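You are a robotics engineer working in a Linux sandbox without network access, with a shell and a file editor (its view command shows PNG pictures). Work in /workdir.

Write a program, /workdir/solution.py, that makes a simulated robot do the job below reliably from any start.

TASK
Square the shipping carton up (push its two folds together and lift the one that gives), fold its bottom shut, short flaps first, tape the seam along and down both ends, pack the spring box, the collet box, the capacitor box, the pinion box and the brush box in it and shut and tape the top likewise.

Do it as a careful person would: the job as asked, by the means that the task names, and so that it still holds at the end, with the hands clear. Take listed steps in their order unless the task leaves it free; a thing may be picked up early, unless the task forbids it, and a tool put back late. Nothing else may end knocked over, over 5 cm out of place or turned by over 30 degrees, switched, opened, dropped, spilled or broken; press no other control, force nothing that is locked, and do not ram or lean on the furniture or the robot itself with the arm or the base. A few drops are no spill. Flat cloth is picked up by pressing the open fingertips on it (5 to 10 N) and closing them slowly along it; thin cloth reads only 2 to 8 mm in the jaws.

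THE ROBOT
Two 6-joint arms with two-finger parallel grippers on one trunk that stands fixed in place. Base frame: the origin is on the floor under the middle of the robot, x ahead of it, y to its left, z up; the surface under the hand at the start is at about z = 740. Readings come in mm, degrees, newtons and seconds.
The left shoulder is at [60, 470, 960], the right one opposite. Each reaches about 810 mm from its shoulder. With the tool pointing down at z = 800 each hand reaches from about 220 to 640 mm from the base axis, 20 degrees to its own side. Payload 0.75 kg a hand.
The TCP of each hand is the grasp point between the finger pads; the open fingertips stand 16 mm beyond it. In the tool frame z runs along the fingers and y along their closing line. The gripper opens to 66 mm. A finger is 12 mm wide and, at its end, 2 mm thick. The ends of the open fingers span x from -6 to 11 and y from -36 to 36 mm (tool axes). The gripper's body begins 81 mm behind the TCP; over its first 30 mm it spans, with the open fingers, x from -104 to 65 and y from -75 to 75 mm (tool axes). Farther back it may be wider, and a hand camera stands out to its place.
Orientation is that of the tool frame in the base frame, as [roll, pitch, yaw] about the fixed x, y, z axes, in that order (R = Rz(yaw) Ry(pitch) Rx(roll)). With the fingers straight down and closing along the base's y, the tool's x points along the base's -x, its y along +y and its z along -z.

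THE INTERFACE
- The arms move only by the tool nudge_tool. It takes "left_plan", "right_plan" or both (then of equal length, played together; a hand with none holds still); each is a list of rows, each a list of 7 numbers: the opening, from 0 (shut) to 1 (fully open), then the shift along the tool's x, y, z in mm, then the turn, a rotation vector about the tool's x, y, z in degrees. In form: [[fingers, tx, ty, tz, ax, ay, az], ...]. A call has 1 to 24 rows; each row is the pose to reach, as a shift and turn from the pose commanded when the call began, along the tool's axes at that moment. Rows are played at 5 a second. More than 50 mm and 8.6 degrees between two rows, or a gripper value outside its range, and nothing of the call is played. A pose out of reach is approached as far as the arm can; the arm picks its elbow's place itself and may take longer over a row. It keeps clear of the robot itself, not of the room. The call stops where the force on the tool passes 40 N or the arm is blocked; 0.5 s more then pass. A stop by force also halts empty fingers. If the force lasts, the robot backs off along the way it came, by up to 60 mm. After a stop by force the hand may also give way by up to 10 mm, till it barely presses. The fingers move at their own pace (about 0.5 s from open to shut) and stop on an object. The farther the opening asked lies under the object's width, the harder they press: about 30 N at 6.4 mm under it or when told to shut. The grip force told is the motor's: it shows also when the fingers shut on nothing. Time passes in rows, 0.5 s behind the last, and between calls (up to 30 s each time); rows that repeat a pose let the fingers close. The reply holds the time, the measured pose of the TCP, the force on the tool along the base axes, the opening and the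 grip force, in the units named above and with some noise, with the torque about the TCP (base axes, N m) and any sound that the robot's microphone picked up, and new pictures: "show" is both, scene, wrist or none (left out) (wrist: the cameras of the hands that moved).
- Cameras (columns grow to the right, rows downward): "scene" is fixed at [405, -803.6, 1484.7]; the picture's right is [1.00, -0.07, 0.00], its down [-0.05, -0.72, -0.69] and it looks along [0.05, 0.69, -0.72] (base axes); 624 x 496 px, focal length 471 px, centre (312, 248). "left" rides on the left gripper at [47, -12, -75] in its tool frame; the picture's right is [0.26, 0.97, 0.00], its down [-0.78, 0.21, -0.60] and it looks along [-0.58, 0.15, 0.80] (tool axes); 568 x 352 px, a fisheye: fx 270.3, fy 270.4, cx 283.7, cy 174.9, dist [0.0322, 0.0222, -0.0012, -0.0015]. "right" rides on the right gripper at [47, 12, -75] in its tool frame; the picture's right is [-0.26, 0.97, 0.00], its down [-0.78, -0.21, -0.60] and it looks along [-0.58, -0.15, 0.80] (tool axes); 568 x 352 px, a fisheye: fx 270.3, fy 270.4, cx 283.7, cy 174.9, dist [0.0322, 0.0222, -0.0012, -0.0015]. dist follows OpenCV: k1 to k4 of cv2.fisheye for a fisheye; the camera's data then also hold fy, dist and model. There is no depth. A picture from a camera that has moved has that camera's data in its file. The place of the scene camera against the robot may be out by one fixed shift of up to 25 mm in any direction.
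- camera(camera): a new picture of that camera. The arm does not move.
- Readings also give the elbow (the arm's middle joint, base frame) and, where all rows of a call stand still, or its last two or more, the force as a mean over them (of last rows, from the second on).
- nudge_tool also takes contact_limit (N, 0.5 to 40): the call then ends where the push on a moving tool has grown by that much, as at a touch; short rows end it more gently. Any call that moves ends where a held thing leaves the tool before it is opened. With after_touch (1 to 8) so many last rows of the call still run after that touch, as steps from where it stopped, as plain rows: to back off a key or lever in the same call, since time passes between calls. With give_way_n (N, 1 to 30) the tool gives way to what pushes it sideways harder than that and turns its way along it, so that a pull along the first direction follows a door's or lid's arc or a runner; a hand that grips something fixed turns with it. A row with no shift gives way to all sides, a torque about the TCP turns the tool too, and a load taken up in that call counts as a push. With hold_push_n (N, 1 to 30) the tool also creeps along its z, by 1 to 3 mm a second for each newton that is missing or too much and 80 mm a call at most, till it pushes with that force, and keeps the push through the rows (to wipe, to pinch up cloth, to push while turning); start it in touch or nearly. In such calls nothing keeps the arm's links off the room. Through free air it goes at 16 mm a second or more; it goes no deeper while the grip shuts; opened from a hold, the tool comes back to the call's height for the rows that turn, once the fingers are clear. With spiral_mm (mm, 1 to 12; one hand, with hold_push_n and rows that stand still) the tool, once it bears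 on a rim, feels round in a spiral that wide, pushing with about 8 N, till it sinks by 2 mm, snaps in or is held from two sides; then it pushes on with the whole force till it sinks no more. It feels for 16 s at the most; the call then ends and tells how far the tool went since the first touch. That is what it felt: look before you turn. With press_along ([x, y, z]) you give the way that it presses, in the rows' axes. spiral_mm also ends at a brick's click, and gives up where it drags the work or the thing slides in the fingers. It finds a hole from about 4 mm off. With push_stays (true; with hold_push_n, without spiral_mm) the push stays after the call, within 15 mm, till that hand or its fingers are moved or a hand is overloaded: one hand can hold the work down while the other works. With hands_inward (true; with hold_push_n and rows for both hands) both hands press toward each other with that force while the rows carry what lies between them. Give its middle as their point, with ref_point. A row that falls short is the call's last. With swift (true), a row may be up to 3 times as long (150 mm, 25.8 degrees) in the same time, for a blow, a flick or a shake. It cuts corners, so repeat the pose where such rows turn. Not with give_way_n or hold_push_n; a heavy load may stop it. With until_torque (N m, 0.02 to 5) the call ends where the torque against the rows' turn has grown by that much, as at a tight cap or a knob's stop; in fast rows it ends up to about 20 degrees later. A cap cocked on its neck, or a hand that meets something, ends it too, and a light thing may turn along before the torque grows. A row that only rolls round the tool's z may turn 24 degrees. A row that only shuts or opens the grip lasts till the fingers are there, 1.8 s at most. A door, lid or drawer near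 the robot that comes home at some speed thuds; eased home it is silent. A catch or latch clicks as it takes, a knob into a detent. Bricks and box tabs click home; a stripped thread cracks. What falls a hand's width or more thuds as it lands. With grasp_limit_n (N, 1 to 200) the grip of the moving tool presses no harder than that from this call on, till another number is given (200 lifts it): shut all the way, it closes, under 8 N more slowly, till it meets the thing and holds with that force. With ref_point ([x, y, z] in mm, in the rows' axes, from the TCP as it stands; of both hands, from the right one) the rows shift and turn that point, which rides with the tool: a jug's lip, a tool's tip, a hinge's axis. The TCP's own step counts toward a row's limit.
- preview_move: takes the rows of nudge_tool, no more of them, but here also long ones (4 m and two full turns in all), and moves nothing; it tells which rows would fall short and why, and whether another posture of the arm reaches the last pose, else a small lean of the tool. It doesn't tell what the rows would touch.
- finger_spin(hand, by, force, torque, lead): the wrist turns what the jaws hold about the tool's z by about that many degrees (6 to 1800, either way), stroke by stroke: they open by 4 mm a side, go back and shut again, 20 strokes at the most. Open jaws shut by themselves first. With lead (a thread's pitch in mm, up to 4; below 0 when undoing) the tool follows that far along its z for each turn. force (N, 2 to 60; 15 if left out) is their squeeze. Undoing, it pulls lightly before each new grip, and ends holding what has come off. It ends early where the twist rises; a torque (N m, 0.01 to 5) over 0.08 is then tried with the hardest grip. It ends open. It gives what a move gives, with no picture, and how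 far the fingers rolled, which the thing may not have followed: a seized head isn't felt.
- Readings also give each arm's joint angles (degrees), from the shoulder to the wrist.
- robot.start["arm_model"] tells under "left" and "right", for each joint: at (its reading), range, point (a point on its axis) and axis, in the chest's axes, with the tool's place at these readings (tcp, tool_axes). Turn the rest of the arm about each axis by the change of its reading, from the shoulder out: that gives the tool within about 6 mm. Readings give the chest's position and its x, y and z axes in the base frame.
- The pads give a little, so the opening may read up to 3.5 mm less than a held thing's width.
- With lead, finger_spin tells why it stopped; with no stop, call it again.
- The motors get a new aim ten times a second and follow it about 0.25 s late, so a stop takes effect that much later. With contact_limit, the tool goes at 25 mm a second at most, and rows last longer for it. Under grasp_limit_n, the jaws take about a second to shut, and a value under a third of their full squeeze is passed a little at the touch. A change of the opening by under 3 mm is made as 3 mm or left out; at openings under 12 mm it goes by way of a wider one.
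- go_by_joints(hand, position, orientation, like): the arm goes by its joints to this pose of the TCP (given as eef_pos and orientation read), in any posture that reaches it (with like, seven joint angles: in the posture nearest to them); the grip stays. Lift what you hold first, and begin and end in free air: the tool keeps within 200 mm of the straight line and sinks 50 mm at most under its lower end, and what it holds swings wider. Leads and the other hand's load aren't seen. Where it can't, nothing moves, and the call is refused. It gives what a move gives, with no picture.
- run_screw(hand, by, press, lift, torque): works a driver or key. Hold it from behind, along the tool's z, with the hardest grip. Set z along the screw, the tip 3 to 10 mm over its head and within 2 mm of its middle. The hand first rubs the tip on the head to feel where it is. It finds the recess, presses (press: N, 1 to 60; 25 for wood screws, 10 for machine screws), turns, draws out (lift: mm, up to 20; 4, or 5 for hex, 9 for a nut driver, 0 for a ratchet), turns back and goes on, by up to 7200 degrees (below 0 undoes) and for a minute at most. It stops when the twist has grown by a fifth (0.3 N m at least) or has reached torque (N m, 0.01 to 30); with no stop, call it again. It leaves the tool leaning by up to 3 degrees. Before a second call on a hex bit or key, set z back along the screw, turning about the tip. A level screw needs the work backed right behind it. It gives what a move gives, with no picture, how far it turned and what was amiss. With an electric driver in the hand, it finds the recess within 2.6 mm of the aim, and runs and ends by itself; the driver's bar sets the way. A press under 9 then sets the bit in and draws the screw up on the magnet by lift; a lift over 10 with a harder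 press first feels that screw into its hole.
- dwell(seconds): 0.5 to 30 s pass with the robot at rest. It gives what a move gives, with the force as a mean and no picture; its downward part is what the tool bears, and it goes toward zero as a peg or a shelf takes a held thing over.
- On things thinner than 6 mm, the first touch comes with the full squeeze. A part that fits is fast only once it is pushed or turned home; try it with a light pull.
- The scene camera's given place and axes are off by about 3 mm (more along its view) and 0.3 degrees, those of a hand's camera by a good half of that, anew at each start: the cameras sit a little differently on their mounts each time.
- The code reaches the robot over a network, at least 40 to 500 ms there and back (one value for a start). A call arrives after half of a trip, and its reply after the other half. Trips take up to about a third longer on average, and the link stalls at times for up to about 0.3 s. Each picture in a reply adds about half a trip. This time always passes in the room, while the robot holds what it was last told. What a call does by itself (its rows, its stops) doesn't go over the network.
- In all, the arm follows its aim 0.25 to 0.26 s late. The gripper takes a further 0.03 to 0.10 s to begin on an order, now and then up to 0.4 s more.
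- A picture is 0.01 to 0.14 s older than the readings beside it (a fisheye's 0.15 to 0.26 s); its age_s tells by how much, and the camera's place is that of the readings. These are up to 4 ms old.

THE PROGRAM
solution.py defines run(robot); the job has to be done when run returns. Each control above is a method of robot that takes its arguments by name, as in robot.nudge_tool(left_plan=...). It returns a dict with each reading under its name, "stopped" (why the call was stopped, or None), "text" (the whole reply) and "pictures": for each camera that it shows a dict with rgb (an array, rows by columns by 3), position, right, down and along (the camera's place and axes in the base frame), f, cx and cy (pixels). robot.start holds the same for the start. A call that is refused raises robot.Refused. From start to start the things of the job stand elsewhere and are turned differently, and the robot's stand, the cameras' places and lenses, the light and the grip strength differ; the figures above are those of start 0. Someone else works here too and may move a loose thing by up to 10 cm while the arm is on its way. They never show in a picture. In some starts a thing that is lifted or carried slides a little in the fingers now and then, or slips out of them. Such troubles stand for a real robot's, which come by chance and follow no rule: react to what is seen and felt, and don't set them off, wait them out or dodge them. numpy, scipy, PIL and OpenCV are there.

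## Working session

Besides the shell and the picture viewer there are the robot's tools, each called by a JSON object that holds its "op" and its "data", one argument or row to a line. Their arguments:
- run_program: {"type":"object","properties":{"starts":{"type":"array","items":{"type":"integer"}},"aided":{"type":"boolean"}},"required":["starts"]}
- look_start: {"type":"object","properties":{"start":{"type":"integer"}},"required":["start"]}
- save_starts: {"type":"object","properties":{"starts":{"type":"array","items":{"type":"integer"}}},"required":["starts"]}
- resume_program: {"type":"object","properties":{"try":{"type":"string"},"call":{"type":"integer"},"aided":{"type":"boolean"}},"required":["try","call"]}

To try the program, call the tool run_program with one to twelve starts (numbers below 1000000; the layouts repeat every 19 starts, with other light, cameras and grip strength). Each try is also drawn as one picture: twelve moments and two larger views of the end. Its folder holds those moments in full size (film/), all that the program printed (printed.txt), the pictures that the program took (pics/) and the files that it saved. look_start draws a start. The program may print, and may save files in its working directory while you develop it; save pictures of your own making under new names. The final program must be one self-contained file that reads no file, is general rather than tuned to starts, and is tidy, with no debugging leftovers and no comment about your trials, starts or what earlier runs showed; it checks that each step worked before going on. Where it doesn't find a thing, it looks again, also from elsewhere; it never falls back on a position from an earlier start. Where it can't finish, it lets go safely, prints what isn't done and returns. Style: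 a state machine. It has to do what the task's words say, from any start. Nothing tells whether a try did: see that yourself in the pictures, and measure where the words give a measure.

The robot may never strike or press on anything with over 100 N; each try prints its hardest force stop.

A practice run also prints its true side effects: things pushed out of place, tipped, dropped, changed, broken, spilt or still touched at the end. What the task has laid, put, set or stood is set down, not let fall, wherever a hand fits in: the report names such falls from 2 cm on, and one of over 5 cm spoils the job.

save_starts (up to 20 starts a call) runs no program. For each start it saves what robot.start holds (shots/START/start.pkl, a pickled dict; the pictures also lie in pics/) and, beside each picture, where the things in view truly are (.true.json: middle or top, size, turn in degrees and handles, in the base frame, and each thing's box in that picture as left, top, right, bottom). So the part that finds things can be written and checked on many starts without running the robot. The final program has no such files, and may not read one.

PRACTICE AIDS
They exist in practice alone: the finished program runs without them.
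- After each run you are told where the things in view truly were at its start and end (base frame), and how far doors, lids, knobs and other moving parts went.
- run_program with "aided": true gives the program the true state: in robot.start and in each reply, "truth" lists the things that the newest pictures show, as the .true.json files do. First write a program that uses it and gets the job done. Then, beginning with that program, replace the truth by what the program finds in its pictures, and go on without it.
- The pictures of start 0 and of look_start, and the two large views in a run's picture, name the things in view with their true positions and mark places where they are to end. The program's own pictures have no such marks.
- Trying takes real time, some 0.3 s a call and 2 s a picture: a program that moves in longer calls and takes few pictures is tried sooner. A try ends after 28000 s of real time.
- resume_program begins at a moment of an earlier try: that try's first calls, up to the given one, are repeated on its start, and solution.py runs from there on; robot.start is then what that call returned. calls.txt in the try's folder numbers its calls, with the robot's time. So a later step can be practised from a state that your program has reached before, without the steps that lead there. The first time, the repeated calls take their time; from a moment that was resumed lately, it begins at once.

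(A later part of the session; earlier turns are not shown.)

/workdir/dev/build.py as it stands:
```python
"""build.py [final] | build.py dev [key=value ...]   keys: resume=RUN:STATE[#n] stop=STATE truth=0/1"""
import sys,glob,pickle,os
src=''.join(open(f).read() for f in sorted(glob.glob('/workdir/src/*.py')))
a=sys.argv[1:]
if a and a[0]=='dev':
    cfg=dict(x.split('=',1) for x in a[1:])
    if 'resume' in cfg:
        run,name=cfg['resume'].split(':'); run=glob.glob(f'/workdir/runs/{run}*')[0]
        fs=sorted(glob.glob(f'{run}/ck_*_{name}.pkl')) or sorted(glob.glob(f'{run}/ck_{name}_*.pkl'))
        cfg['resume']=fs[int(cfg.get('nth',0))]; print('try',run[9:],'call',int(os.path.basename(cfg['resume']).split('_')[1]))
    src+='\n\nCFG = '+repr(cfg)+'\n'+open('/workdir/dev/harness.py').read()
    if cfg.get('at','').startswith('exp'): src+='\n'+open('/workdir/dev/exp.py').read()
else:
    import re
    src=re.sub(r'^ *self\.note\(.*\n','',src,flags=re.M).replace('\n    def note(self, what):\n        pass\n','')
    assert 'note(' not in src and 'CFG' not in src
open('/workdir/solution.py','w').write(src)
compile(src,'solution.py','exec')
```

```bash
cd /workdir && sed -n 905,975p src/40_job.py && python dev/build.py && awk 'length>130' solution.py | wc -l && wc -l solution.py && python -m pyflakes solution.py 2>&1 | head; cp solution.py keep/final_142.py; cp -r src keep/src_142; diff solution.py keep/final_140.py
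```

```text
            arm.load, arm.contact = (Gun.WEIGHT, hold.local([20, 0, 0])), hold.local(Gun.ROLLER)
            arm.cargo = np.column_stack([hold.local(Gun.BALLS[:, :3]), Gun.BALLS[:, 3]])

    def gun_misplaced(self):
        return self.gun_home is not None and astray(self.gun, self.gun_home, 35, 20)

    def spot_gun(self, guess):
        """Finds the tape gun on the table with the camera of the hand above it."""
        handle, share = self.eyes.locate(self.eyes.views("right"), "handle", Handle(guess.pose), self.clutter(but="gun"), 56)
        self.gun = Gun(handle.pose) if share >= self.eyes.PLAIN else None

    def take_gun(self):
        """Takes the tape gun by its handle; it tips about its nose till the handle rests against the hand."""
        rig, arm, known = self.rig, self.right, self.gun
        hand, lift = known.pose @ Gun.grip(72), 190 * Z + 45 * known.pose.R[:, 0]
        rig.begin(arm, {0: [hand.back(100), hand, hand + lift]}, 1.0)
        misplaced = self.gun_misplaced()
        self.spot_gun(known)
        if self.gun is None or astray(self.gun, known, 30, 12):
            self.gun_home = self.gun_home if misplaced else None
            raise Setback("the tape gun is not where it was")
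        self.gun_home = self.gun_home or self.gun
        hand, self.gun = self.gun.pose @ Gun.grip(72), None
        rig.move({arm: hand.back(50)})
        rig.settle([arm])
        rig.move({arm: hand}, step=12)
        rig.settle([arm])
        rig.jaws({arm: 0.0}, 8, grasp_limit_n=max(22 - 3 * self.tries["take_gun"], 12))
        self.note("gripped")
        if not 16 < arm.opening < 28:
            raise Setback("the fingers have missed the tape gun's handle")
        self.hold_gun(Gun.grip(34) + 5 * X)
        rig.move({arm: hand + lift}, step=10)
        rig.jaws({arm: 0.0}, grasp_limit_n=200)

    def roller(self, place, lean, push=NO_PUSH):
        """The goal that brings the gun's roller to a place in the lid's frame."""
        lid = self.carton.lid
        attitude = lid.R @ axes(-Y, X * sin(lean) - Z * cos(lean))
        gun = Pose(lid.at(place + self.seam_shift) - attitude @ Gun.ROLLER, attitude)
        return Goal(gun @ self.gun_hold, 0.0, lid.R @ push)

    def land(self, place, normal, lean, force):
        """Sets the roller on a face with a force, and notes where the face is felt."""
        rig, arm = self.rig, self.right
        rig.move({arm: self.roller(place + 20 * normal, lean)}, step=12)
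        rig.settle([arm])
        rig.move({arm: self.roller(place + 3 * normal, lean)}, step=5)
        self.note("near")
        for _ in range(4):
            rig.move({arm: self.roller(place, lean, -force * normal)}, step=5)
            short = (arm.pose.at(arm.contact) - arm.target.at(arm.contact)) @ self.carton.lid.R @ normal
            self.seam_shift += short * normal
            self.note(("land", round(short)))
            if abs(self.seam_shift @ normal) > 36:
                raise Setback("the roller does not meet the carton")
            if abs(short) < 2.5:
                return

    def stroke(self, start, end, normal, lean, overrun=0):
        """Rolls tape on between two places on a face; where the tape is not heard to run, it tries beside that."""
        rig, arm = self.rig, self.right
        places = np.linspace(start, end, int(norm(np.subtract(end, start)) / 40) + 2) + Gun.ROLLER_RADIUS * normal
        onward, done, middle = unit(places[1] - places[0]), 0, self.seam_shift[1]
        self.seam_shift[0] = 0
        for aside, force in ((0, 7), (0, 9), (14, 8), (-14, 8)):
            self.seam_shift[1], done = middle + aside, max(done - 1, 0)
            self.land(places[done], normal, lean, force)
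            self.note(("pressed", self.seam_shift.round()))
            for place in places[done + 1:]:
                rips = rig.rips
0
2152 solution.py
python3.13: No module named pyflakes
2006c2006
<         """Takes the tape gun by its handle; it tips about its nose till the handle rests against the hand."""
---
>         """Takes the tape gun by its handle; it tips in the jaws till the handle rests against the hand."""
2008,2009c2008,2009
<         hand, lift = known.pose @ Gun.grip(72), 190 * Z + 45 * known.pose.R[:, 0]
<         rig.begin(arm, {0: [hand.back(100), hand, hand + lift]}, 1.0)
---
>         hand = known.pose @ Gun.grip(72)
>         rig.begin(arm, {0: [hand.back(100), hand, hand + 190 * Z]}, 1.0)
2025c2025
<         rig.move({arm: hand + lift}, step=10)
---
>         rig.move({arm: hand + 190 * Z}, step=10)
```

{"op": "run_program", "data": {
  "starts": [3013,3014,3015,3016,3017,3018,3019,3020,3021,3022,3023,3024]
}}

```text
start 3013: the program ran to its end; ended at 2028 s after 829 calls; force stops 0; side effects: none; picture: runs/142_start3013/film.png
truly, at the start (base frame, mm): shipping carton middle [456.0, -153.0, 742.0], turned -71.0 degrees; spring box middle [329.0, 196.0, 753.0], turned 74.0 degrees; shipping carton inside top [417.0, -167.0, 818.0], turned -71.0 degrees; collet box middle [425.0, 69.0, 755.0], turned 102.0 degrees; capacitor box middle [542.0, 163.0, 756.0], turned -89.0 degrees; pinion box middle [513.0, 307.0, 758.0], turned 4.0 degrees; brush box middle [552.0, 78.0, 752.0], turned 154.0 degrees; shipping carton back bottom flap middle [425.0, -324.0, 751.0], turned to 0.0 degrees (shut 90.0, open 0.0); shipping carton front bottom flap middle [375.0, -182.0, 742.0], turned to 0.0 degrees (shut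 90.0, open 0.0); shipping carton left bottom flap middle [367.0, -148.0, 748.0], turned to 0.0 degrees (shut 90.0, open 0.0); shipping carton back wall middle [506.0, -295.0, 751.0], turned to 178.0 degrees (shut 90.0, open 0.0); shipping carton right bottom flap middle [440.0, -355.0, 744.0], turned to -0.0 degrees (shut 90.0, open 0.0); shipping carton left wall middle [445.0, -120.0, 748.0], turned to 2.0 degrees (shut 90.0, open 0.0); shipping carton right wall middle [518.0, -328.0, 744.0], turned to 2.0 degrees (shut 90.0, open 0.0); shipping carton back top flap middle [588.0, -266.0, 751.0], turned to 0.0 degrees (shut 90.0, open 0.0); shipping carton front top flap middle [538.0, -125.0, 742.0], turned to 0.0 degrees (shut 90.0, open 0.0)
truly, at the end (base frame, mm): shipping carton middle [507.0, -101.0, 790.0], turned -45.0 degrees; shipping carton inside top [452.0, -154.0, 748.0], turned -45.0 degrees
truly, parts that move: shipping carton back bottom flap turns from 90 (shut) to 0 (open) degrees: 0 at the start, -8.7 to 90.3 on the way, 90 at the end; shipping carton front bottom flap turns from 90 (shut) to 0 (open) degrees: 0 at the start, -1.5 to 90.3 on the way, 90 at the end; shipping carton left bottom flap turns from 90 (shut) to 0 (open) degrees: 0 at the start, -2.6 to 144.2 on the way, 89.7 at the end; shipping carton back wall turns from 90 (shut) to 0 (open) degrees: 178 at the start, 45 to 178 on the way, 92.6 at the end; shipping carton right bottom flap turns from 90 (shut) to 0 (open) degrees: -0 at the start, -5.2 to 143.2 on the way, 89.7 at the end; shipping carton left wall turns from 90 (shut) to 0 (open) degrees: 2 at the start, 2 to 135 on the way, 87.4 at the end; shipping carton right wall turns from 90 (shut) to 0 (open) degrees: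 2 at the start, 2 to 135 on the way, 87.4 at the end; shipping carton back top flap turns from 90 (shut) to 0 (open) degrees: 0 at the start, -95.5 to 90.3 on the way, 90.1 at the end
The carton is packed, shut and taped.

start 3014: the program ran to its end; ended at 2608 s after 1034 calls; force stops 0; side effects: none; picture: runs/142_start3014/film.png
truly, at the start (base frame, mm): shipping carton middle [449.0, -268.0, 742.0], turned -82.0 degrees; spring box middle [457.0, 70.0, 753.0], turned 81.0 degrees; shipping carton inside top [407.0, -274.0, 818.0], turned -82.0 degrees; collet box middle [375.0, 127.0, 755.0], turned -21.0 degrees; capacitor box middle [316.0, 30.0, 756.0], turned 91.0 degrees; pinion box middle [400.0, -22.0, 758.0], turned 121.0 degrees; brush box middle [567.0, -12.0, 752.0], turned 170.0 degrees; shipping carton left bottom flap middle [362.0, -246.0, 748.0], turned to 0.0 degrees (shut 90.0, open 0.0); shipping carton front bottom flap middle [363.0, -281.0, 742.0], turned to 0.0 degrees (shut 90.0, open 0.0); shipping carton left wall middle [444.0, -234.0, 748.0], turned to 2.0 degrees (shut 90.0, open 0.0); shipping carton back bottom flap middle [385.0, -429.0, 751.0], turned to 0.0 degrees (shut 90.0, open 0.0); shipping carton left top flap middle [525.0, -222.0, 748.0], turned to 0.0 degrees (shut 90.0, open 0.0); shipping carton front top flap middle [534.0, -256.0, 742.0], turned to 0.0 degrees (shut 90.0, open 0.0); shipping carton back wall middle [471.0, -417.0, 751.0], turned to 178.0 degrees (shut 90.0, open 0.0); shipping carton right bottom flap middle [394.0, -463.0, 744.0], turned to -0.0 degrees (shut 90.0, open 0.0); shipping carton right wall middle [476.0, -452.0, 744.0], turned to 2.0 degrees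 (shut 90.0, open 0.0)
truly, at the end (base frame, mm): shipping carton middle [497.0, -97.0, 790.0], turned -42.0 degrees; shipping carton inside top [446.0, -154.0, 748.0], turned -42.0 degrees
truly, parts that move: shipping carton left bottom flap turns from 90 (shut) to 0 (open) degrees: 0 at the start, -1.7 to 145.8 on the way, 89.7 at the end; shipping carton front bottom flap turns from 90 (shut) to 0 (open) degrees: 0 at the start, -6.9 to 90.3 on the way, 90 at the end; shipping carton left wall turns from 90 (shut) to 0 (open) degrees: 2 at the start, 2 to 131.8 on the way, 87.5 at the end; shipping carton back bottom flap turns from 90 (shut) to 0 (open) degrees: 0 at the start, -10.2 to 90.4 on the way, 90 at the end; shipping carton left top flap turns from 90 (shut) to 0 (open) degrees: 0 at the start, -3.3 to 142.5 on the way, 90 at the end; shipping carton front top flap turns from 90 (shut) to 0 (open) degrees: 0 at the start, -88.5 to 90.4 on the way, 90.3 at the end; shipping carton back wall turns from 90 (shut) to 0 (open) degrees: 178 at the start, 48.2 to 178 on the way, 92.5 at the end; shipping carton right bottom flap turns from 90 (shut) to 0 (open) degrees: -0 at the start, -0 to 146.6 on the way, 89.7 at the end
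seek: a box is not in sight
tape: the tape does not take
check_tape: the tape is not whole
The carton is packed, shut and taped.

start 3015: the program ran to its end; ended at 2201 s after 886 calls; force stops 0; side effects: none; picture: runs/142_start3015/film.png
truly, at the start (base frame, mm): shipping carton middle [468.0, -157.0, 742.0], turned -81.0 degrees; spring box middle [299.0, 15.0, 753.0], turned -166.0 degrees; shipping carton inside top [426.0, -164.0, 818.0], turned -81.0 degrees; collet box middle [334.0, 137.0, 755.0], turned 130.0 degrees; capacitor box middle [383.0, 19.0, 756.0], turned -81.0 degrees; pinion box middle [474.0, 189.0, 758.0], turned -179.0 degrees; brush box middle [493.0, 88.0, 752.0], turned -100.0 degrees; shipping carton back bottom flap middle [406.0, -319.0, 751.0], turned to 0.0 degrees (shut 90.0, open 0.0); shipping carton front bottom flap middle [382.0, -171.0, 742.0], turned to 0.0 degrees (shut 90.0, open 0.0); shipping carton back wall middle [491.0, -305.0, 751.0], turned to 178.0 degrees (shut 90.0, open 0.0); shipping carton left bottom flap middle [381.0, -135.0, 748.0], turned to 0.0 degrees (shut 90.0, open 0.0); shipping carton right bottom flap middle [415.0, -353.0, 744.0], turned to -0.0 degrees (shut 90.0, open 0.0); shipping carton left wall middle [462.0, -122.0, 748.0], turned to 2.0 degrees (shut 90.0, open 0.0); shipping carton right wall middle [497.0, -340.0, 744.0], turned to 2.0 degrees (shut 90.0, open 0.0); shipping carton back top flap middle [576.0, -292.0, 751.0], turned to 0.0 degrees (shut 90.0, open 0.0); shipping carton front top flap middle [553.0, -144.0, 742.0], turned to 0.0 degrees (shut 90.0, open 0.0)
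truly, at the end (base frame, mm): shipping carton middle [484.0, -103.0, 790.0], turned -37.0 degrees; shipping carton inside top [437.0, -164.0, 748.0], turned -37.0 degrees
truly, parts that move: shipping carton back bottom flap turns from 90 (shut) to 0 (open) degrees: 0 at the start, -12.2 to 90.7 on the way, 90 at the end; shipping carton front bottom flap turns from 90 (shut) to 0 (open) degrees: 0 at the start, -0.6 to 90.3 on the way, 90 at the end; shipping carton back wall turns from 90 (shut) to 0 (open) degrees: 178 at the start, 45 to 178 on the way, 92 at the end; shipping carton left bottom flap turns from 90 (shut) to 0 (open) degrees: 0 at the start, -2.5 to 141.8 on the way, 89.7 at the end; shipping carton right bottom flap turns from 90 (shut) to 0 (open) degrees: -0 at the start, -2.6 to 146.4 on the way, 89.7 at the end; shipping carton left wall turns from 90 (shut) to 0 (open) degrees: 2 at the start, 2 to 135 on the way, 88 at the end; shipping carton right wall turns from 90 (shut) to 0 (open) degrees: 2 at the start, 2 to 135 on the way, 88 at the end; shipping carton back top flap turns from 90 (shut) to 0 (open) degrees: 0 at the start, -105.1 to 90.3 on the way, 90.1 at the end
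The carton is packed, shut and taped.

start 3016: the program ran to its end; ended at 1988 s after 807 calls; force stops 0; side effects: none; picture: runs/142_start3016/film.png
truly, at the start (base frame, mm): spring box middle [302.0, 197.0, 753.0], turned 113.0 degrees; shipping carton inside top [420.0, -36.0, 818.0], turned -97.0 degrees; collet box middle [303.0, 300.0, 755.0], turned -41.0 degrees; capacitor box middle [405.0, 155.0, 756.0], turned -81.0 degrees; pinion box middle [529.0, 182.0, 758.0], turned 48.0 degrees; brush box middle [299.0, 96.0, 752.0], turned 173.0 degrees; shipping carton back bottom flap middle [359.0, -180.0, 751.0], turned to 0.0 degrees (shut 90.0, open 0.0); shipping carton front bottom flap middle [376.0, -31.0, 742.0], turned to 0.0 degrees (shut 90.0, open 0.0); shipping carton right bottom flap middle [359.0, -215.0, 744.0], turned to -0.0 degrees (shut 90.0, open 0.0); shipping carton left bottom flap middle [384.0, 4.0, 748.0], turned to 0.0 degrees (shut 90.0, open 0.0); shipping carton back wall middle [444.0, -190.0, 751.0], turned to 178.0 degrees (shut 90.0, open 0.0); shipping carton left wall middle [466.0, -6.0, 748.0], turned to 2.0 degrees (shut 90.0, open 0.0); shipping carton back top flap middle [530.0, -200.0, 751.0], turned to 0.0 degrees (shut 90.0, open 0.0); shipping carton front top flap middle [547.0, -51.0, 742.0], turned to 0.0 degrees (shut 90.0, open 0.0); shipping carton left top flap middle [548.0, -15.0, 748.0], turned to 0.0 degrees (shut 90.0, open 0.0)
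truly, at the end (base frame, mm): shipping carton middle [491.0, -103.0, 790.0], turned -44.0 degrees; shipping carton inside top [437.0, -159.0, 748.0], turned -44.0 degrees
truly, parts that move: shipping carton back bottom flap turns from 90 (shut) to 0 (open) degrees: 0 at the start, -8.5 to 90.4 on the way, 90 at the end; shipping carton front bottom flap turns from 90 (shut) to 0 (open) degrees: 0 at the start, -1.5 to 90.3 on the way, 90 at the end; shipping carton right bottom flap turns from 90 (shut) to 0 (open) degrees: -0 at the start, -3.6 to 142.1 on the way, 89.7 at the end; shipping carton left bottom flap turns from 90 (shut) to 0 (open) degrees: 0 at the start, -1.8 to 142.5 on the way, 89.7 at the end; shipping carton back wall turns from 90 (shut) to 0 (open) degrees: 178 at the start, 45 to 178 on the way, 90.9 at the end; shipping carton left wall turns from 90 (shut) to 0 (open) degrees: 2 at the start, 2 to 135 on the way, 89.1 at the end; shipping carton back top flap turns from 90 (shut) to 0 (open) degrees: 0 at the start, -97.9 to 90.3 on the way, 90 at the end; shipping carton front top flap turns from 90 (shut) to 0 (open) degrees: 0 at the start, -94.5 to 90.4 on the way, 90.3 at the end
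The carton is packed, shut and taped.

start 3017: the program ran to its end; ended at 1984 s after 849 calls; force stops 0; side effects: none; picture: runs/142_start3017/film.png
truly, at the start (base frame, mm): shipping carton middle [468.0, -144.0, 742.0], turned -75.0 degrees; spring box middle [331.0, 90.0, 753.0], turned 2.0 degrees; shipping carton inside top [428.0, -155.0, 818.0], turned -75.0 degrees; collet box middle [566.0, 96.0, 755.0], turned 117.0 degrees; capacitor box middle [478.0, 195.0, 756.0], turned -23.0 degrees; pinion box middle [328.0, 183.0, 758.0], turned -26.0 degrees; brush box middle [438.0, 68.0, 752.0], turned 55.0 degrees; shipping carton left bottom flap middle [380.0, -131.0, 748.0], turned to 0.0 degrees (shut 90.0, open 0.0); shipping carton front bottom flap middle [385.0, -166.0, 742.0], turned to 0.0 degrees (shut 90.0, open 0.0); shipping carton left wall middle [459.0, -110.0, 748.0], turned to 2.0 degrees (shut 90.0, open 0.0); shipping carton back bottom flap middle [424.0, -311.0, 751.0], turned to 0.0 degrees (shut 90.0, open 0.0); shipping carton left top flap middle [539.0, -88.0, 748.0], turned to 0.0 degrees (shut 90.0, open 0.0); shipping carton back wall middle [507.0, -288.0, 751.0], turned to 178.0 degrees (shut 90.0, open 0.0); shipping carton right bottom flap middle [437.0, -344.0, 744.0], turned to -0.0 degrees (shut 90.0, open 0.0); shipping carton front top flap middle [552.0, -121.0, 742.0], turned to 0.0 degrees (shut 90.0, open 0.0); shipping carton right wall middle [517.0, -322.0, 744.0], turned to 2.0 degrees (shut 90.0, open 0.0)
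truly, at the end (base frame, mm): shipping carton middle [514.0, -105.0, 790.0], turned -47.0 degrees; shipping carton inside top [458.0, -157.0, 748.0], turned -47.0 degrees
truly, parts that move: shipping carton left bottom flap turns from 90 (shut) to 0 (open) degrees: 0 at the start, -3.2 to 142.5 on the way, 89.7 at the end; shipping carton front bottom flap turns from 90 (shut) to 0 (open) degrees: 0 at the start, 0 to 90.4 on the way, 90 at the end; shipping carton left wall turns from 90 (shut) to 0 (open) degrees: 2 at the start, 2 to 135 on the way, 89 at the end; shipping carton back bottom flap turns from 90 (shut) to 0 (open) degrees: 0 at the start, -9.4 to 90.3 on the way, 90 at the end; shipping carton left top flap turns from 90 (shut) to 0 (open) degrees: 0 at the start, -0.5 to 142.5 on the way, 90 at the end; shipping carton back wall turns from 90 (shut) to 0 (open) degrees: 178 at the start, 45 to 178 on the way, 91 at the end; shipping carton right bottom flap turns from 90 (shut) to 0 (open) degrees: -0 at the start, -4.2 to 142.9 on the way, 89.7 at the end; shipping carton front top flap turns from 90 (shut) to 0 (open) degrees: 0 at the start, -89 to 90.8 on the way, 90.3 at the end
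seek: a box is not in sight
clear: the fingers have missed the brush box
The carton is packed, shut and taped.

start 3018: the program ran to its end; ended at 1997 s after 858 calls; force stops 0; side effects: none; picture: runs/142_start3018/film.png
truly, at the start (base frame, mm): shipping carton middle [496.0, -186.0, 742.0], turned -73.0 degrees; spring box middle [493.0, 232.0, 753.0], turned -134.0 degrees; shipping carton inside top [456.0, -198.0, 818.0], turned -73.0 degrees; collet box middle [298.0, 104.0, 755.0], turned 137.0 degrees; capacitor box middle [464.0, 4.0, 756.0], turned 71.0 degrees; pinion box middle [289.0, 193.0, 758.0], turned 21.0 degrees; brush box middle [348.0, -7.0, 752.0], turned -83.0 degrees; shipping carton left bottom flap middle [407.0, -177.0, 748.0], turned to 0.0 degrees (shut 90.0, open 0.0); shipping carton front bottom flap middle [414.0, -211.0, 742.0], turned to 0.0 degrees (shut 90.0, open 0.0); shipping carton back bottom flap middle [458.0, -355.0, 751.0], turned to 0.0 degrees (shut 90.0, open 0.0); shipping carton left wall middle [486.0, -152.0, 748.0], turned to 2.0 degrees (shut 90.0, open 0.0); shipping carton back wall middle [540.0, -329.0, 751.0], turned to 178.0 degrees (shut 90.0, open 0.0); shipping carton right bottom flap middle [472.0, -387.0, 744.0], turned to -0.0 degrees (shut 90.0, open 0.0); shipping carton right wall middle [551.0, -363.0, 744.0], turned to 2.0 degrees (shut 90.0, open 0.0); shipping carton left top flap middle [565.0, -128.0, 748.0], turned to 0.0 degrees (shut 90.0, open 0.0); shipping carton front top flap middle [579.0, -161.0, 742.0], turned to 0.0 degrees (shut 90.0, open 0.0)
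truly, at the end (base frame, mm): shipping carton middle [500.0, -96.0, 790.0], turned -44.0 degrees; shipping carton inside top [447.0, -152.0, 748.0], turned -44.0 degrees
truly, parts that move: shipping carton left bottom flap turns from 90 (shut) to 0 (open) degrees: 0 at the start, -2.3 to 143 on the way, 89.7 at the end; shipping carton front bottom flap turns from 90 (shut) to 0 (open) degrees: 0 at the start, -0.1 to 90.3 on the way, 90 at the end; shipping carton back bottom flap turns from 90 (shut) to 0 (open) degrees: 0 at the start, -9.7 to 90.4 on the way, 90 at the end; shipping carton left wall turns from 90 (shut) to 0 (open) degrees: 2 at the start, 2 to 135 on the way, 87.5 at the end; shipping carton back wall turns from 90 (shut) to 0 (open) degrees: 178 at the start, 45 to 178 on the way, 92.5 at the end; shipping carton right bottom flap turns from 90 (shut) to 0 (open) degrees: -0 at the start, -3.7 to 144.1 on the way, 89.7 at the end; shipping carton right wall turns from 90 (shut) to 0 (open) degrees: 2 at the start, 2 to 135 on the way, 87.5 at the end; shipping carton left top flap turns from 90 (shut) to 0 (open) degrees: 0 at the start, -1.5 to 142.5 on the way, 90 at the end
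The carton is packed, shut and taped.

start 3019: the program ran to its end; ended at 2138 s after 820 calls; force stops 0; side effects: none; picture: runs/142_start3019/film.png
truly, at the start (base frame, mm): shipping carton middle [362.0, -101.0, 742.0], turned -66.0 degrees; spring box middle [317.0, 106.0, 753.0], turned -157.0 degrees; shipping carton inside top [323.0, -118.0, 818.0], turned -66.0 degrees; collet box middle [554.0, 73.0, 755.0], turned -72.0 degrees; capacitor box middle [430.0, 112.0, 756.0], turned -74.0 degrees; pinion box middle [512.0, 170.0, 758.0], turned 71.0 degrees; brush box middle [421.0, 228.0, 752.0], turned 12.0 degrees; shipping carton back wall middle [423.0, -238.0, 751.0], turned to 178.0 degrees (shut 90.0, open 0.0); shipping carton back bottom flap middle [344.0, -273.0, 751.0], turned to 0.0 degrees (shut 90.0, open 0.0); shipping carton right wall middle [437.0, -270.0, 744.0], turned to 2.0 degrees (shut 90.0, open 0.0); shipping carton right bottom flap middle [362.0, -304.0, 744.0], turned to -0.0 degrees (shut 90.0, open 0.0); shipping carton front bottom flap middle [283.0, -136.0, 742.0], turned to 0.0 degrees (shut 90.0, open 0.0); shipping carton back top flap middle [501.0, -203.0, 751.0], turned to 0.0 degrees (shut 90.0, open 0.0); shipping carton left wall middle [347.0, -69.0, 748.0], turned to 2.0 degrees (shut 90.0, open 0.0); shipping carton left bottom flap middle [272.0, -103.0, 748.0], turned to 0.0 degrees (shut 90.0, open 0.0); shipping carton right top flap middle [512.0, -237.0, 744.0], turned to -0.0 degrees (shut 90.0, open 0.0)
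truly, at the end (base frame, mm): shipping carton middle [490.0, -103.0, 790.0], turned -40.0 degrees; shipping carton inside top [441.0, -162.0, 748.0], turned -40.0 degrees
truly, parts that move: shipping carton back wall turns from 90 (shut) to 0 (open) degrees: 178 at the start, 45 to 178 on the way, 90.7 at the end; shipping carton back bottom flap turns from 90 (shut) to 0 (open) degrees: 0 at the start, -5.3 to 90.3 on the way, 90 at the end; shipping carton right wall turns from 90 (shut) to 0 (open) degrees: 2 at the start, 2 to 135 on the way, 89.3 at the end; shipping carton right bottom flap turns from 90 (shut) to 0 (open) degrees: -0 at the start, -3.9 to 144.5 on the way, 89.7 at the end; shipping carton front bottom flap turns from 90 (shut) to 0 (open) degrees: 0 at the start, -2 to 90.3 on the way, 90 at the end; shipping carton back top flap turns from 90 (shut) to 0 (open) degrees: 0 at the start, -96 to 90.3 on the way, 90.1 at the end; shipping carton left wall turns from 90 (shut) to 0 (open) degrees: 2 at the start, 2 to 135 on the way, 89.3 at the end; shipping carton left bottom flap turns from 90 (shut) to 0 (open) degrees: 0 at the start, -1 to 141.1 on the way, 89.7 at the end
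The carton is packed, shut and taped.

start 3020: the program ran to its end; ended at 2130 s after 835 calls; force stops 0; side effects: none; picture: runs/142_start3020/film.png
truly, at the start (base frame, mm): shipping carton middle [463.0, -45.0, 742.0], turned -90.0 degrees; spring box middle [440.0, 269.0, 753.0], turned -82.0 degrees; shipping carton inside top [421.0, -45.0, 818.0], turned -90.0 degrees; collet box middle [370.0, 283.0, 755.0], turned -106.0 degrees; capacitor box middle [462.0, 148.0, 756.0], turned -169.0 degrees; pinion box middle [515.0, 281.0, 758.0], turned -7.0 degrees; brush box middle [593.0, 277.0, 752.0], turned 98.0 degrees; shipping carton front bottom flap middle [377.0, -44.0, 742.0], turned to 0.0 degrees (shut 90.0, open 0.0); shipping carton left bottom flap middle [381.0, -9.0, 748.0], turned to 0.0 degrees (shut 90.0, open 0.0); shipping carton back bottom flap middle [376.0, -194.0, 751.0], turned to 0.0 degrees (shut 90.0, open 0.0); shipping carton left wall middle [463.0, -10.0, 748.0], turned to 2.0 degrees (shut 90.0, open 0.0); shipping carton right bottom flap middle [380.0, -229.0, 744.0], turned to -0.0 degrees (shut 90.0, open 0.0); shipping carton back wall middle [462.0, -195.0, 751.0], turned to 178.0 degrees (shut 90.0, open 0.0); shipping carton right wall middle [462.0, -230.0, 744.0], turned to 2.0 degrees (shut 90.0, open 0.0); shipping carton left top flap middle [546.0, -10.0, 748.0], turned to 0.0 degrees (shut 90.0, open 0.0); shipping carton front top flap middle [550.0, -45.0, 742.0], turned to 0.0 degrees (shut 90.0, open 0.0)
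truly, at the end (base frame, mm): shipping carton middle [497.0, -115.0, 790.0], turned -46.0 degrees; shipping carton inside top [441.0, -168.0, 748.0], turned -46.0 degrees
truly, parts that move: shipping carton front bottom flap turns from 90 (shut) to 0 (open) degrees: 0 at the start, -1.5 to 90.3 on the way, 90 at the end; shipping carton left bottom flap turns from 90 (shut) to 0 (open) degrees: 0 at the start, -1.5 to 143.5 on the way, 89.7 at the end; shipping carton back bottom flap turns from 90 (shut) to 0 (open) degrees: 0 at the start, -9.1 to 90.3 on the way, 90 at the end; shipping carton left wall turns from 90 (shut) to 0 (open) degrees: 2 at the start, 2 to 135 on the way, 87.5 at the end; shipping carton right bottom flap turns from 90 (shut) to 0 (open) degrees: -0 at the start, -6.5 to 145.7 on the way, 89.7 at the end; shipping carton back wall turns from 90 (shut) to 0 (open) degrees: 178 at the start, 45 to 178 on the way, 92.5 at the end; shipping carton right wall turns from 90 (shut) to 0 (open) degrees: 2 at the start, 2 to 135 on the way, 87.5 at the end; shipping carton left top flap turns from 90 (shut) to 0 (open) degrees: 0 at the start, 0 to 142.5 on the way, 90 at the end
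The carton is packed, shut and taped.

start 3021: the program ran to its end; ended at 2016 s after 879 calls; force stops 0; side effects: none; picture: runs/142_start3021/film.png
truly, at the start (base frame, mm): shipping carton middle [422.0, -254.0, 742.0], turned -56.0 degrees; spring box middle [583.0, 19.0, 753.0], turned 175.0 degrees; shipping carton inside top [387.0, -278.0, 818.0], turned -56.0 degrees; collet box middle [509.0, 152.0, 755.0], turned 123.0 degrees; capacitor box middle [377.0, 64.0, 756.0], turned 170.0 degrees; pinion box middle [358.0, 172.0, 758.0], turned -117.0 degrees; brush box middle [491.0, -15.0, 752.0], turned 129.0 degrees; shipping carton back bottom flap middle [433.0, -427.0, 751.0], turned to 0.0 degrees (shut 90.0, open 0.0); shipping carton back wall middle [505.0, -379.0, 751.0], turned to 178.0 degrees (shut 90.0, open 0.0); shipping carton front bottom flap middle [350.0, -302.0, 742.0], turned to 0.0 degrees (shut 90.0, open 0.0); shipping carton left bottom flap middle [334.0, -271.0, 748.0], turned to 0.0 degrees (shut 90.0, open 0.0); shipping carton back top flap middle [577.0, -331.0, 751.0], turned to 0.0 degrees (shut 90.0, open 0.0); shipping carton left wall middle [402.0, -225.0, 748.0], turned to 2.0 degrees (shut 90.0, open 0.0); shipping carton front top flap middle [494.0, -206.0, 742.0], turned to 0.0 degrees (shut 90.0, open 0.0); shipping carton left top flap middle [471.0, -179.0, 748.0], turned to 0.0 degrees (shut 90.0, open 0.0); red tape gun middle [607.0, -597.0, 769.0], turned 5.0 degrees
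truly, at the end (base frame, mm): shipping carton middle [494.0, -102.0, 790.0], turned -40.0 degrees; shipping carton inside top [444.0, -161.0, 748.0], turned -40.0 degrees
truly, parts that move: shipping carton back bottom flap turns from 90 (shut) to 0 (open) degrees: 0 at the start, -7.2 to 90.6 on the way, 90 at the end; shipping carton back wall turns from 90 (shut) to 0 (open) degrees: 178 at the start, 45 to 178 on the way, 92 at the end; shipping carton front bottom flap turns from 90 (shut) to 0 (open) degrees: 0 at the start, -1.4 to 90.3 on the way, 90 at the end; shipping carton left bottom flap turns from 90 (shut) to 0 (open) degrees: 0 at the start, -1.4 to 142.7 on the way, 89.7 at the end; shipping carton back top flap turns from 90 (shut) to 0 (open) degrees: 0 at the start, -100 to 90.3 on the way, 90 at the end; shipping carton left wall turns from 90 (shut) to 0 (open) degrees: 2 at the start, 2 to 135 on the way, 88 at the end; shipping carton front top flap turns from 90 (shut) to 0 (open) degrees: 0 at the start, -89.4 to 90.4 on the way, 90.3 at the end; shipping carton left top flap turns from 90 (shut) to 0 (open) degrees: 0 at the start, -0.1 to 142.5 on the way, 90 at the end
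The carton is packed, shut and taped.

start 3022: the program ran to its end; ended at 2287 s after 835 calls; force stops 0; side effects: none; picture: runs/142_start3022/film.png
truly, at the start (base frame, mm): shipping carton middle [499.0, -151.0, 742.0], turned -73.0 degrees; spring box middle [354.0, 261.0, 753.0], turned -102.0 degrees; shipping carton inside top [458.0, -163.0, 818.0], turned -73.0 degrees; collet box middle [385.0, 162.0, 755.0], turned -50.0 degrees; capacitor box middle [387.0, 47.0, 756.0], turned 134.0 degrees; pinion box middle [475.0, 183.0, 758.0], turned 106.0 degrees; brush box middle [551.0, 96.0, 752.0], turned -33.0 degrees; shipping carton left bottom flap middle [410.0, -141.0, 748.0], turned to 0.0 degrees (shut 90.0, open 0.0); shipping carton front bottom flap middle [416.0, -176.0, 742.0], turned to 0.0 degrees (shut 90.0, open 0.0); shipping carton left wall middle [489.0, -117.0, 748.0], turned to 2.0 degrees (shut 90.0, open 0.0); shipping carton back bottom flap middle [458.0, -319.0, 751.0], turned to 0.0 degrees (shut 90.0, open 0.0); shipping carton left top flap middle [568.0, -94.0, 748.0], turned to 0.0 degrees (shut 90.0, open 0.0); shipping carton back wall middle [541.0, -295.0, 751.0], turned to 178.0 degrees (shut 90.0, open 0.0); shipping carton front top flap middle [581.0, -127.0, 742.0], turned to 0.0 degrees (shut 90.0, open 0.0); shipping carton back top flap middle [624.0, -270.0, 751.0], turned to 0.0 degrees (shut 90.0, open 0.0)
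truly, at the end (base frame, mm): shipping carton middle [493.0, -97.0, 790.0], turned -37.0 degrees; shipping carton inside top [447.0, -158.0, 748.0], turned -37.0 degrees
truly, parts that move: shipping carton left bottom flap turns from 90 (shut) to 0 (open) degrees: 0 at the start, -3.4 to 145.9 on the way, 89.7 at the end; shipping carton front bottom flap turns from 90 (shut) to 0 (open) degrees: 0 at the start, -1.7 to 90.3 on the way, 90 at the end; shipping carton left wall turns from 90 (shut) to 0 (open) degrees: 2 at the start, 2 to 135 on the way, 89.5 at the end; shipping carton back bottom flap turns from 90 (shut) to 0 (open) degrees: 0 at the start, -6.1 to 90.3 on the way, 90 at the end; shipping carton left top flap turns from 90 (shut) to 0 (open) degrees: 0 at the start, -0.7 to 142.5 on the way, 90 at the end; shipping carton back wall turns from 90 (shut) to 0 (open) degrees: 178 at the start, 45 to 178 on the way, 90.5 at the end; shipping carton front top flap turns from 90 (shut) to 0 (open) degrees: 0 at the start, -89.2 to 90.3 on the way, 90.3 at the end; shipping carton back top flap turns from 90 (shut) to 0 (open) degrees: 0 at the start, -100.6 to 90.4 on the way, 90.1 at the end
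The carton is packed, shut and taped.

start 3023: the program ran to its end; ended at 2207 s after 866 calls; force stops 0; side effects: none; picture: runs/142_start3023/film.png
truly, at the start (base frame, mm): shipping carton middle [418.0, -123.0, 742.0], turned -68.0 degrees; spring box middle [561.0, 24.0, 753.0], turned -179.0 degrees; shipping carton inside top [379.0, -138.0, 818.0], turned -68.0 degrees; collet box middle [368.0, 153.0, 755.0], turned -89.0 degrees; capacitor box middle [404.0, 54.0, 756.0], turned 13.0 degrees; pinion box middle [285.0, 187.0, 758.0], turned 83.0 degrees; brush box middle [524.0, 211.0, 752.0], turned -101.0 degrees; shipping carton left bottom flap middle [328.0, -121.0, 748.0], turned to 0.0 degrees (shut 90.0, open 0.0); shipping carton front bottom flap middle [338.0, -155.0, 742.0], turned to 0.0 degrees (shut 90.0, open 0.0); shipping carton left wall middle [405.0, -90.0, 748.0], turned to 2.0 degrees (shut 90.0, open 0.0); shipping carton back bottom flap middle [394.0, -294.0, 751.0], turned to 0.0 degrees (shut 90.0, open 0.0); shipping carton left top flap middle [481.0, -59.0, 748.0], turned to 0.0 degrees (shut 90.0, open 0.0); shipping carton front top flap middle [498.0, -90.0, 742.0], turned to 0.0 degrees (shut 90.0, open 0.0); shipping carton back wall middle [474.0, -262.0, 751.0], turned to 178.0 degrees (shut 90.0, open 0.0); shipping carton right bottom flap middle [411.0, -325.0, 744.0], turned to -0.0 degrees (shut 90.0, open 0.0); shipping carton right wall middle [487.0, -295.0, 744.0], turned to 2.0 degrees (shut 90.0, open 0.0)
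truly, at the end (base frame, mm): shipping carton middle [490.0, -106.0, 790.0], turned -44.0 degrees; shipping carton inside top [437.0, -161.0, 748.0], turned -44.0 degrees
truly, parts that move: shipping carton left bottom flap turns from 90 (shut) to 0 (open) degrees: 0 at the start, -0.4 to 141.9 on the way, 89.7 at the end; shipping carton front bottom flap turns from 90 (shut) to 0 (open) degrees: 0 at the start, -2 to 90.3 on the way, 90 at the end; shipping carton left wall turns from 90 (shut) to 0 (open) degrees: 2 at the start, 2 to 134.4 on the way, 87.4 at the end; shipping carton back bottom flap turns from 90 (shut) to 0 (open) degrees: 0 at the start, -3.3 to 90.3 on the way, 90 at the end; shipping carton left top flap turns from 90 (shut) to 0 (open) degrees: 0 at the start, -2.3 to 142.5 on the way, 90 at the end; shipping carton front top flap turns from 90 (shut) to 0 (open) degrees: 0 at the start, -104.9 to 90.3 on the way, 90.3 at the end; shipping carton back wall turns from 90 (shut) to 0 (open) degrees: 178 at the start, 45.6 to 178 on the way, 92.6 at the end; shipping carton right bottom flap turns from 90 (shut) to 0 (open) degrees: -0 at the start, -0 to 146.9 on the way, 89.7 at the end
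The carton is packed, shut and taped.

start 3024: the program ran to its end; ended at 2016 s after 847 calls; force stops 0; side effects: none; picture: runs/142_start3024/film.png
truly, at the start (base frame, mm): shipping carton middle [446.0, -96.0, 742.0], turned -85.0 degrees; spring box middle [297.0, 55.0, 753.0], turned -163.0 degrees; shipping carton inside top [404.0, -99.0, 818.0], turned -85.0 degrees; collet box middle [335.0, 126.0, 755.0], turned -9.0 degrees; capacitor box middle [292.0, -123.0, 756.0], turned 103.0 degrees; pinion box middle [427.0, 126.0, 758.0], turned 165.0 degrees; brush box middle [501.0, 121.0, 752.0], turned 69.0 degrees; shipping carton left bottom flap middle [361.0, -68.0, 748.0], turned to 0.0 degrees (shut 90.0, open 0.0); shipping carton left wall middle [443.0, -61.0, 748.0], turned to 2.0 degrees (shut 90.0, open 0.0); shipping carton front bottom flap middle [360.0, -103.0, 742.0], turned to 0.0 degrees (shut 90.0, open 0.0); shipping carton back bottom flap middle [373.0, -252.0, 751.0], turned to 0.0 degrees (shut 90.0, open 0.0); shipping carton left top flap middle [525.0, -53.0, 748.0], turned to 0.0 degrees (shut 90.0, open 0.0); shipping carton back wall middle [459.0, -245.0, 751.0], turned to 178.0 degrees (shut 90.0, open 0.0); shipping carton front top flap middle [532.0, -88.0, 742.0], turned to 0.0 degrees (shut 90.0, open 0.0); shipping carton back top flap middle [545.0, -237.0, 751.0], turned to 0.0 degrees (shut 90.0, open 0.0)
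truly, at the end (base frame, mm): shipping carton middle [483.0, -103.0, 790.0], turned -39.0 degrees; shipping carton inside top [435.0, -162.0, 748.0], turned -39.0 degrees
truly, parts that move: shipping carton left bottom flap turns from 90 (shut) to 0 (open) degrees: 0 at the start, -2.2 to 142.2 on the way, 89.7 at the end; shipping carton left wall turns from 90 (shut) to 0 (open) degrees: 2 at the start, 2 to 135 on the way, 88 at the end; shipping carton front bottom flap turns from 90 (shut) to 0 (open) degrees: 0 at the start, -1.5 to 90.3 on the way, 90 at the end; shipping carton back bottom flap turns from 90 (shut) to 0 (open) degrees: 0 at the start, -7.3 to 90.6 on the way, 90 at the end; shipping carton left top flap turns from 90 (shut) to 0 (open) degrees: 0 at the start, 0 to 142.5 on the way, 90 at the end; shipping carton back wall turns from 90 (shut) to 0 (open) degrees: 178 at the start, 45 to 178 on the way, 92 at the end; shipping carton front top flap turns from 90 (shut) to 0 (open) degrees: 0 at the start, -89 to 90.4 on the way, 90.3 at the end; shipping carton back top flap turns from 90 (shut) to 0 (open) degrees: 0 at the start, -100.9 to 90.3 on the way, 90 at the end
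The carton is packed, shut and taped.
```

```bash
cd /workdir && cat dev/verify.py | head -60 && python dev/verify.py 142_ && ls -la /tmp/v0.png /tmp/v1.png
```

```text
"""verify.py RUN: from the pictures of unaided tries: bottom tape (2), packed carton (2), top tape (2)"""
import sys,glob,json,cv2,numpy as np
def num(f): return int(f.split('/')[-1].split('_')[0])
rows=[]
for d in sorted(glob.glob(f'/workdir/runs/{sys.argv[1]}*')):
    if 'Giving up' in open(d+'/printed.txt').read(): continue
    fs=sorted(glob.glob(d+'/pics/*.png'),key=num); J=[json.load(open(f[:-4]+'.json')) for f in fs]
    checks=[i for i,(f,j) in enumerate(zip(fs,J)) if f.endswith('right.png') and fs[i-1].endswith('left.png') and j['along'][1]>0.75 and j['position'][0]>440 and j['position'][1]<-380 and j['position'][2]<1130 and -0.65<j['along'][2]<-0.1]
    stows=[i for i,(f,j) in enumerate(zip(fs,J)) if f.endswith('right.png') and fs[i-1].endswith('right.png') and fs[i-2].endswith('scene.png') and fs[i+1].endswith('scene.png') and np.hypot(j['position'][0]-440,j['position'][1]+160)<190 and j['position'][2]>960]
    def im(i,box=(100,0,468,300)):
        a=cv2.imread(fs[i])[box[1]:box[3],box[0]:box[2]]; return cv2.resize(a,(300,245),interpolation=cv2.INTER_AREA)
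    s=stows[-1]; b=[c for c in checks if c<stows[0]][-1]; t=checks[-1]
    row=np.hstack([im(b-1),im(b),im(s,(70,0,500,352)),im(s+2),im(t-1),im(t)])
    cv2.putText(row,d.split('start')[-1]+f' checks {len(checks)} stows {len(stows)}',(4,16),0,0.55,(0,255,255),2); rows.append(row)
for k in range(0,len(rows),6): cv2.imwrite(f'/tmp/v{k//6}.png',np.vstack(rows[k:k+6]))
-rw-r--r-- 1 agent agent 3997398 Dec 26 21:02 /tmp/v0.png
-rw-r--r-- 1 agent agent 3912970 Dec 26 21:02 /tmp/v1.png
```

```bash
cd /workdir && for d in runs/142_start30*; do echo "$d: $(grep -c . $d/printed.txt) lines; $(grep -i -E 'slip|left the|thud|crack' $d/calls.txt | wc -l) slips/thuds"; done; head -5 runs/142_start3014/calls.txt; ls runs/142_start3014 runs/142_start3014/film
```

```text
runs/142_start3013: 1 lines; 0 slips/thuds
runs/142_start3014: 4 lines; 0 slips/thuds
runs/142_start3015: 1 lines; 0 slips/thuds
runs/142_start3016: 1 lines; 0 slips/thuds
runs/142_start3017: 3 lines; 0 slips/thuds
runs/142_start3018: 1 lines; 0 slips/thuds
runs/142_start3019: 1 lines; 0 slips/thuds
runs/142_start3020: 1 lines; 0 slips/thuds
runs/142_start3021: 1 lines; 0 slips/thuds
runs/142_start3022: 1 lines; 0 slips/thuds
runs/142_start3023: 1 lines; 0 slips/thuds
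runs/142_start3024: 1 lines; 0 slips/thuds
1 3.9 s nudge_tool
2 7.9 s nudge_tool
3 9.0 s go_by_joints
4 12.4 s nudge_tool
5 15.8 s nudge_tool
runs/142_start3014:
calls.txt
film
film.png
pics
printed.txt
solution.py

runs/142_start3014/film:
00_0s.png
01_243s.png
02_630s.png
03_1088s.png
04_1355s.png
05_1686s.png
06_1891s.png
07_2004s.png
08_2131s.png
09_2331s.png
10_2430s.png
11_2608s.png
```

View /tmp/v0.png

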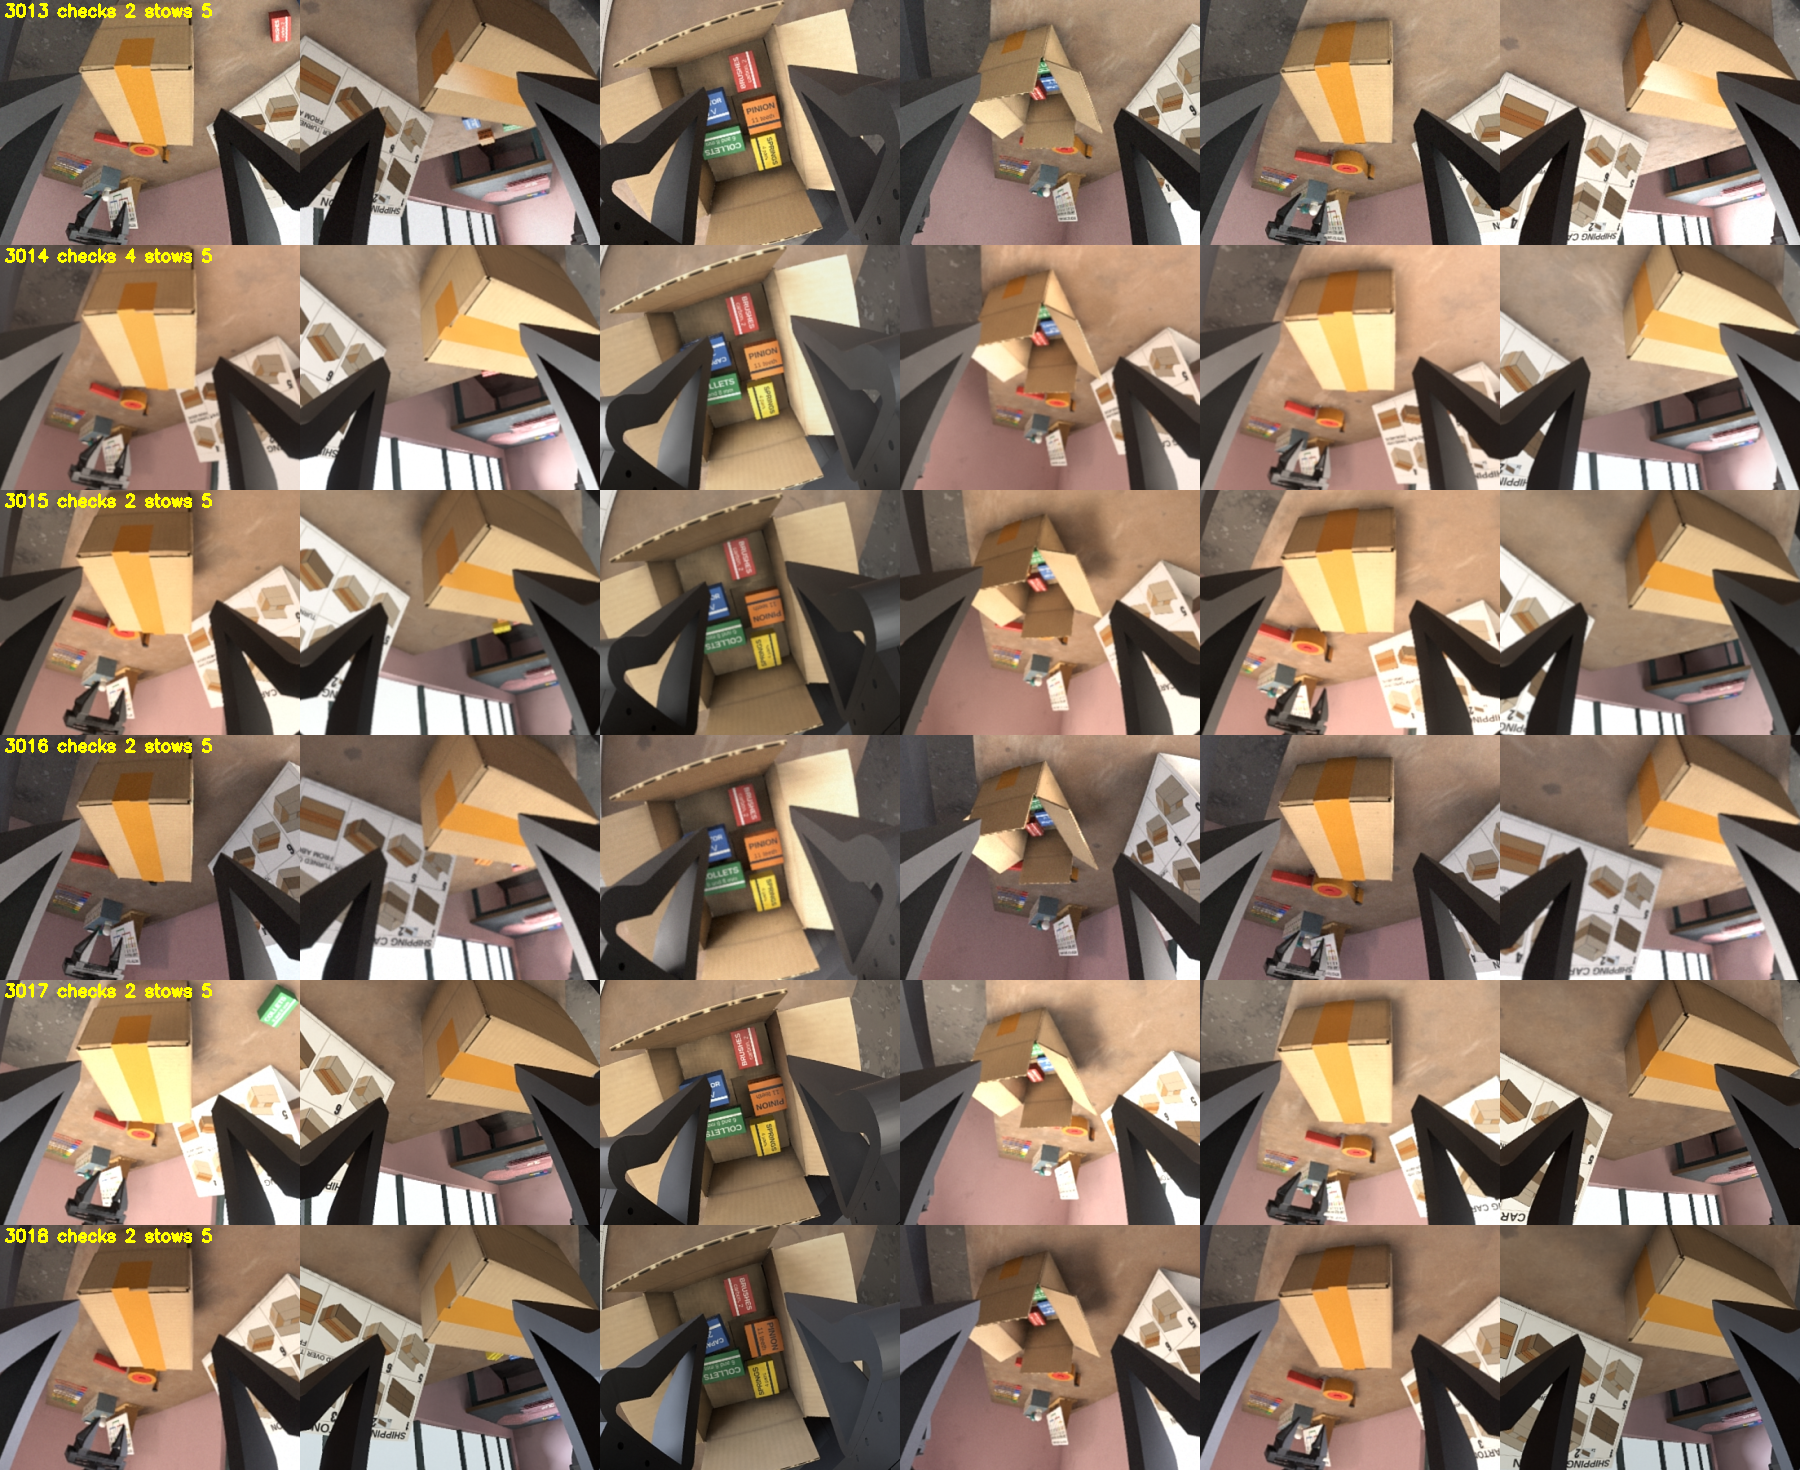

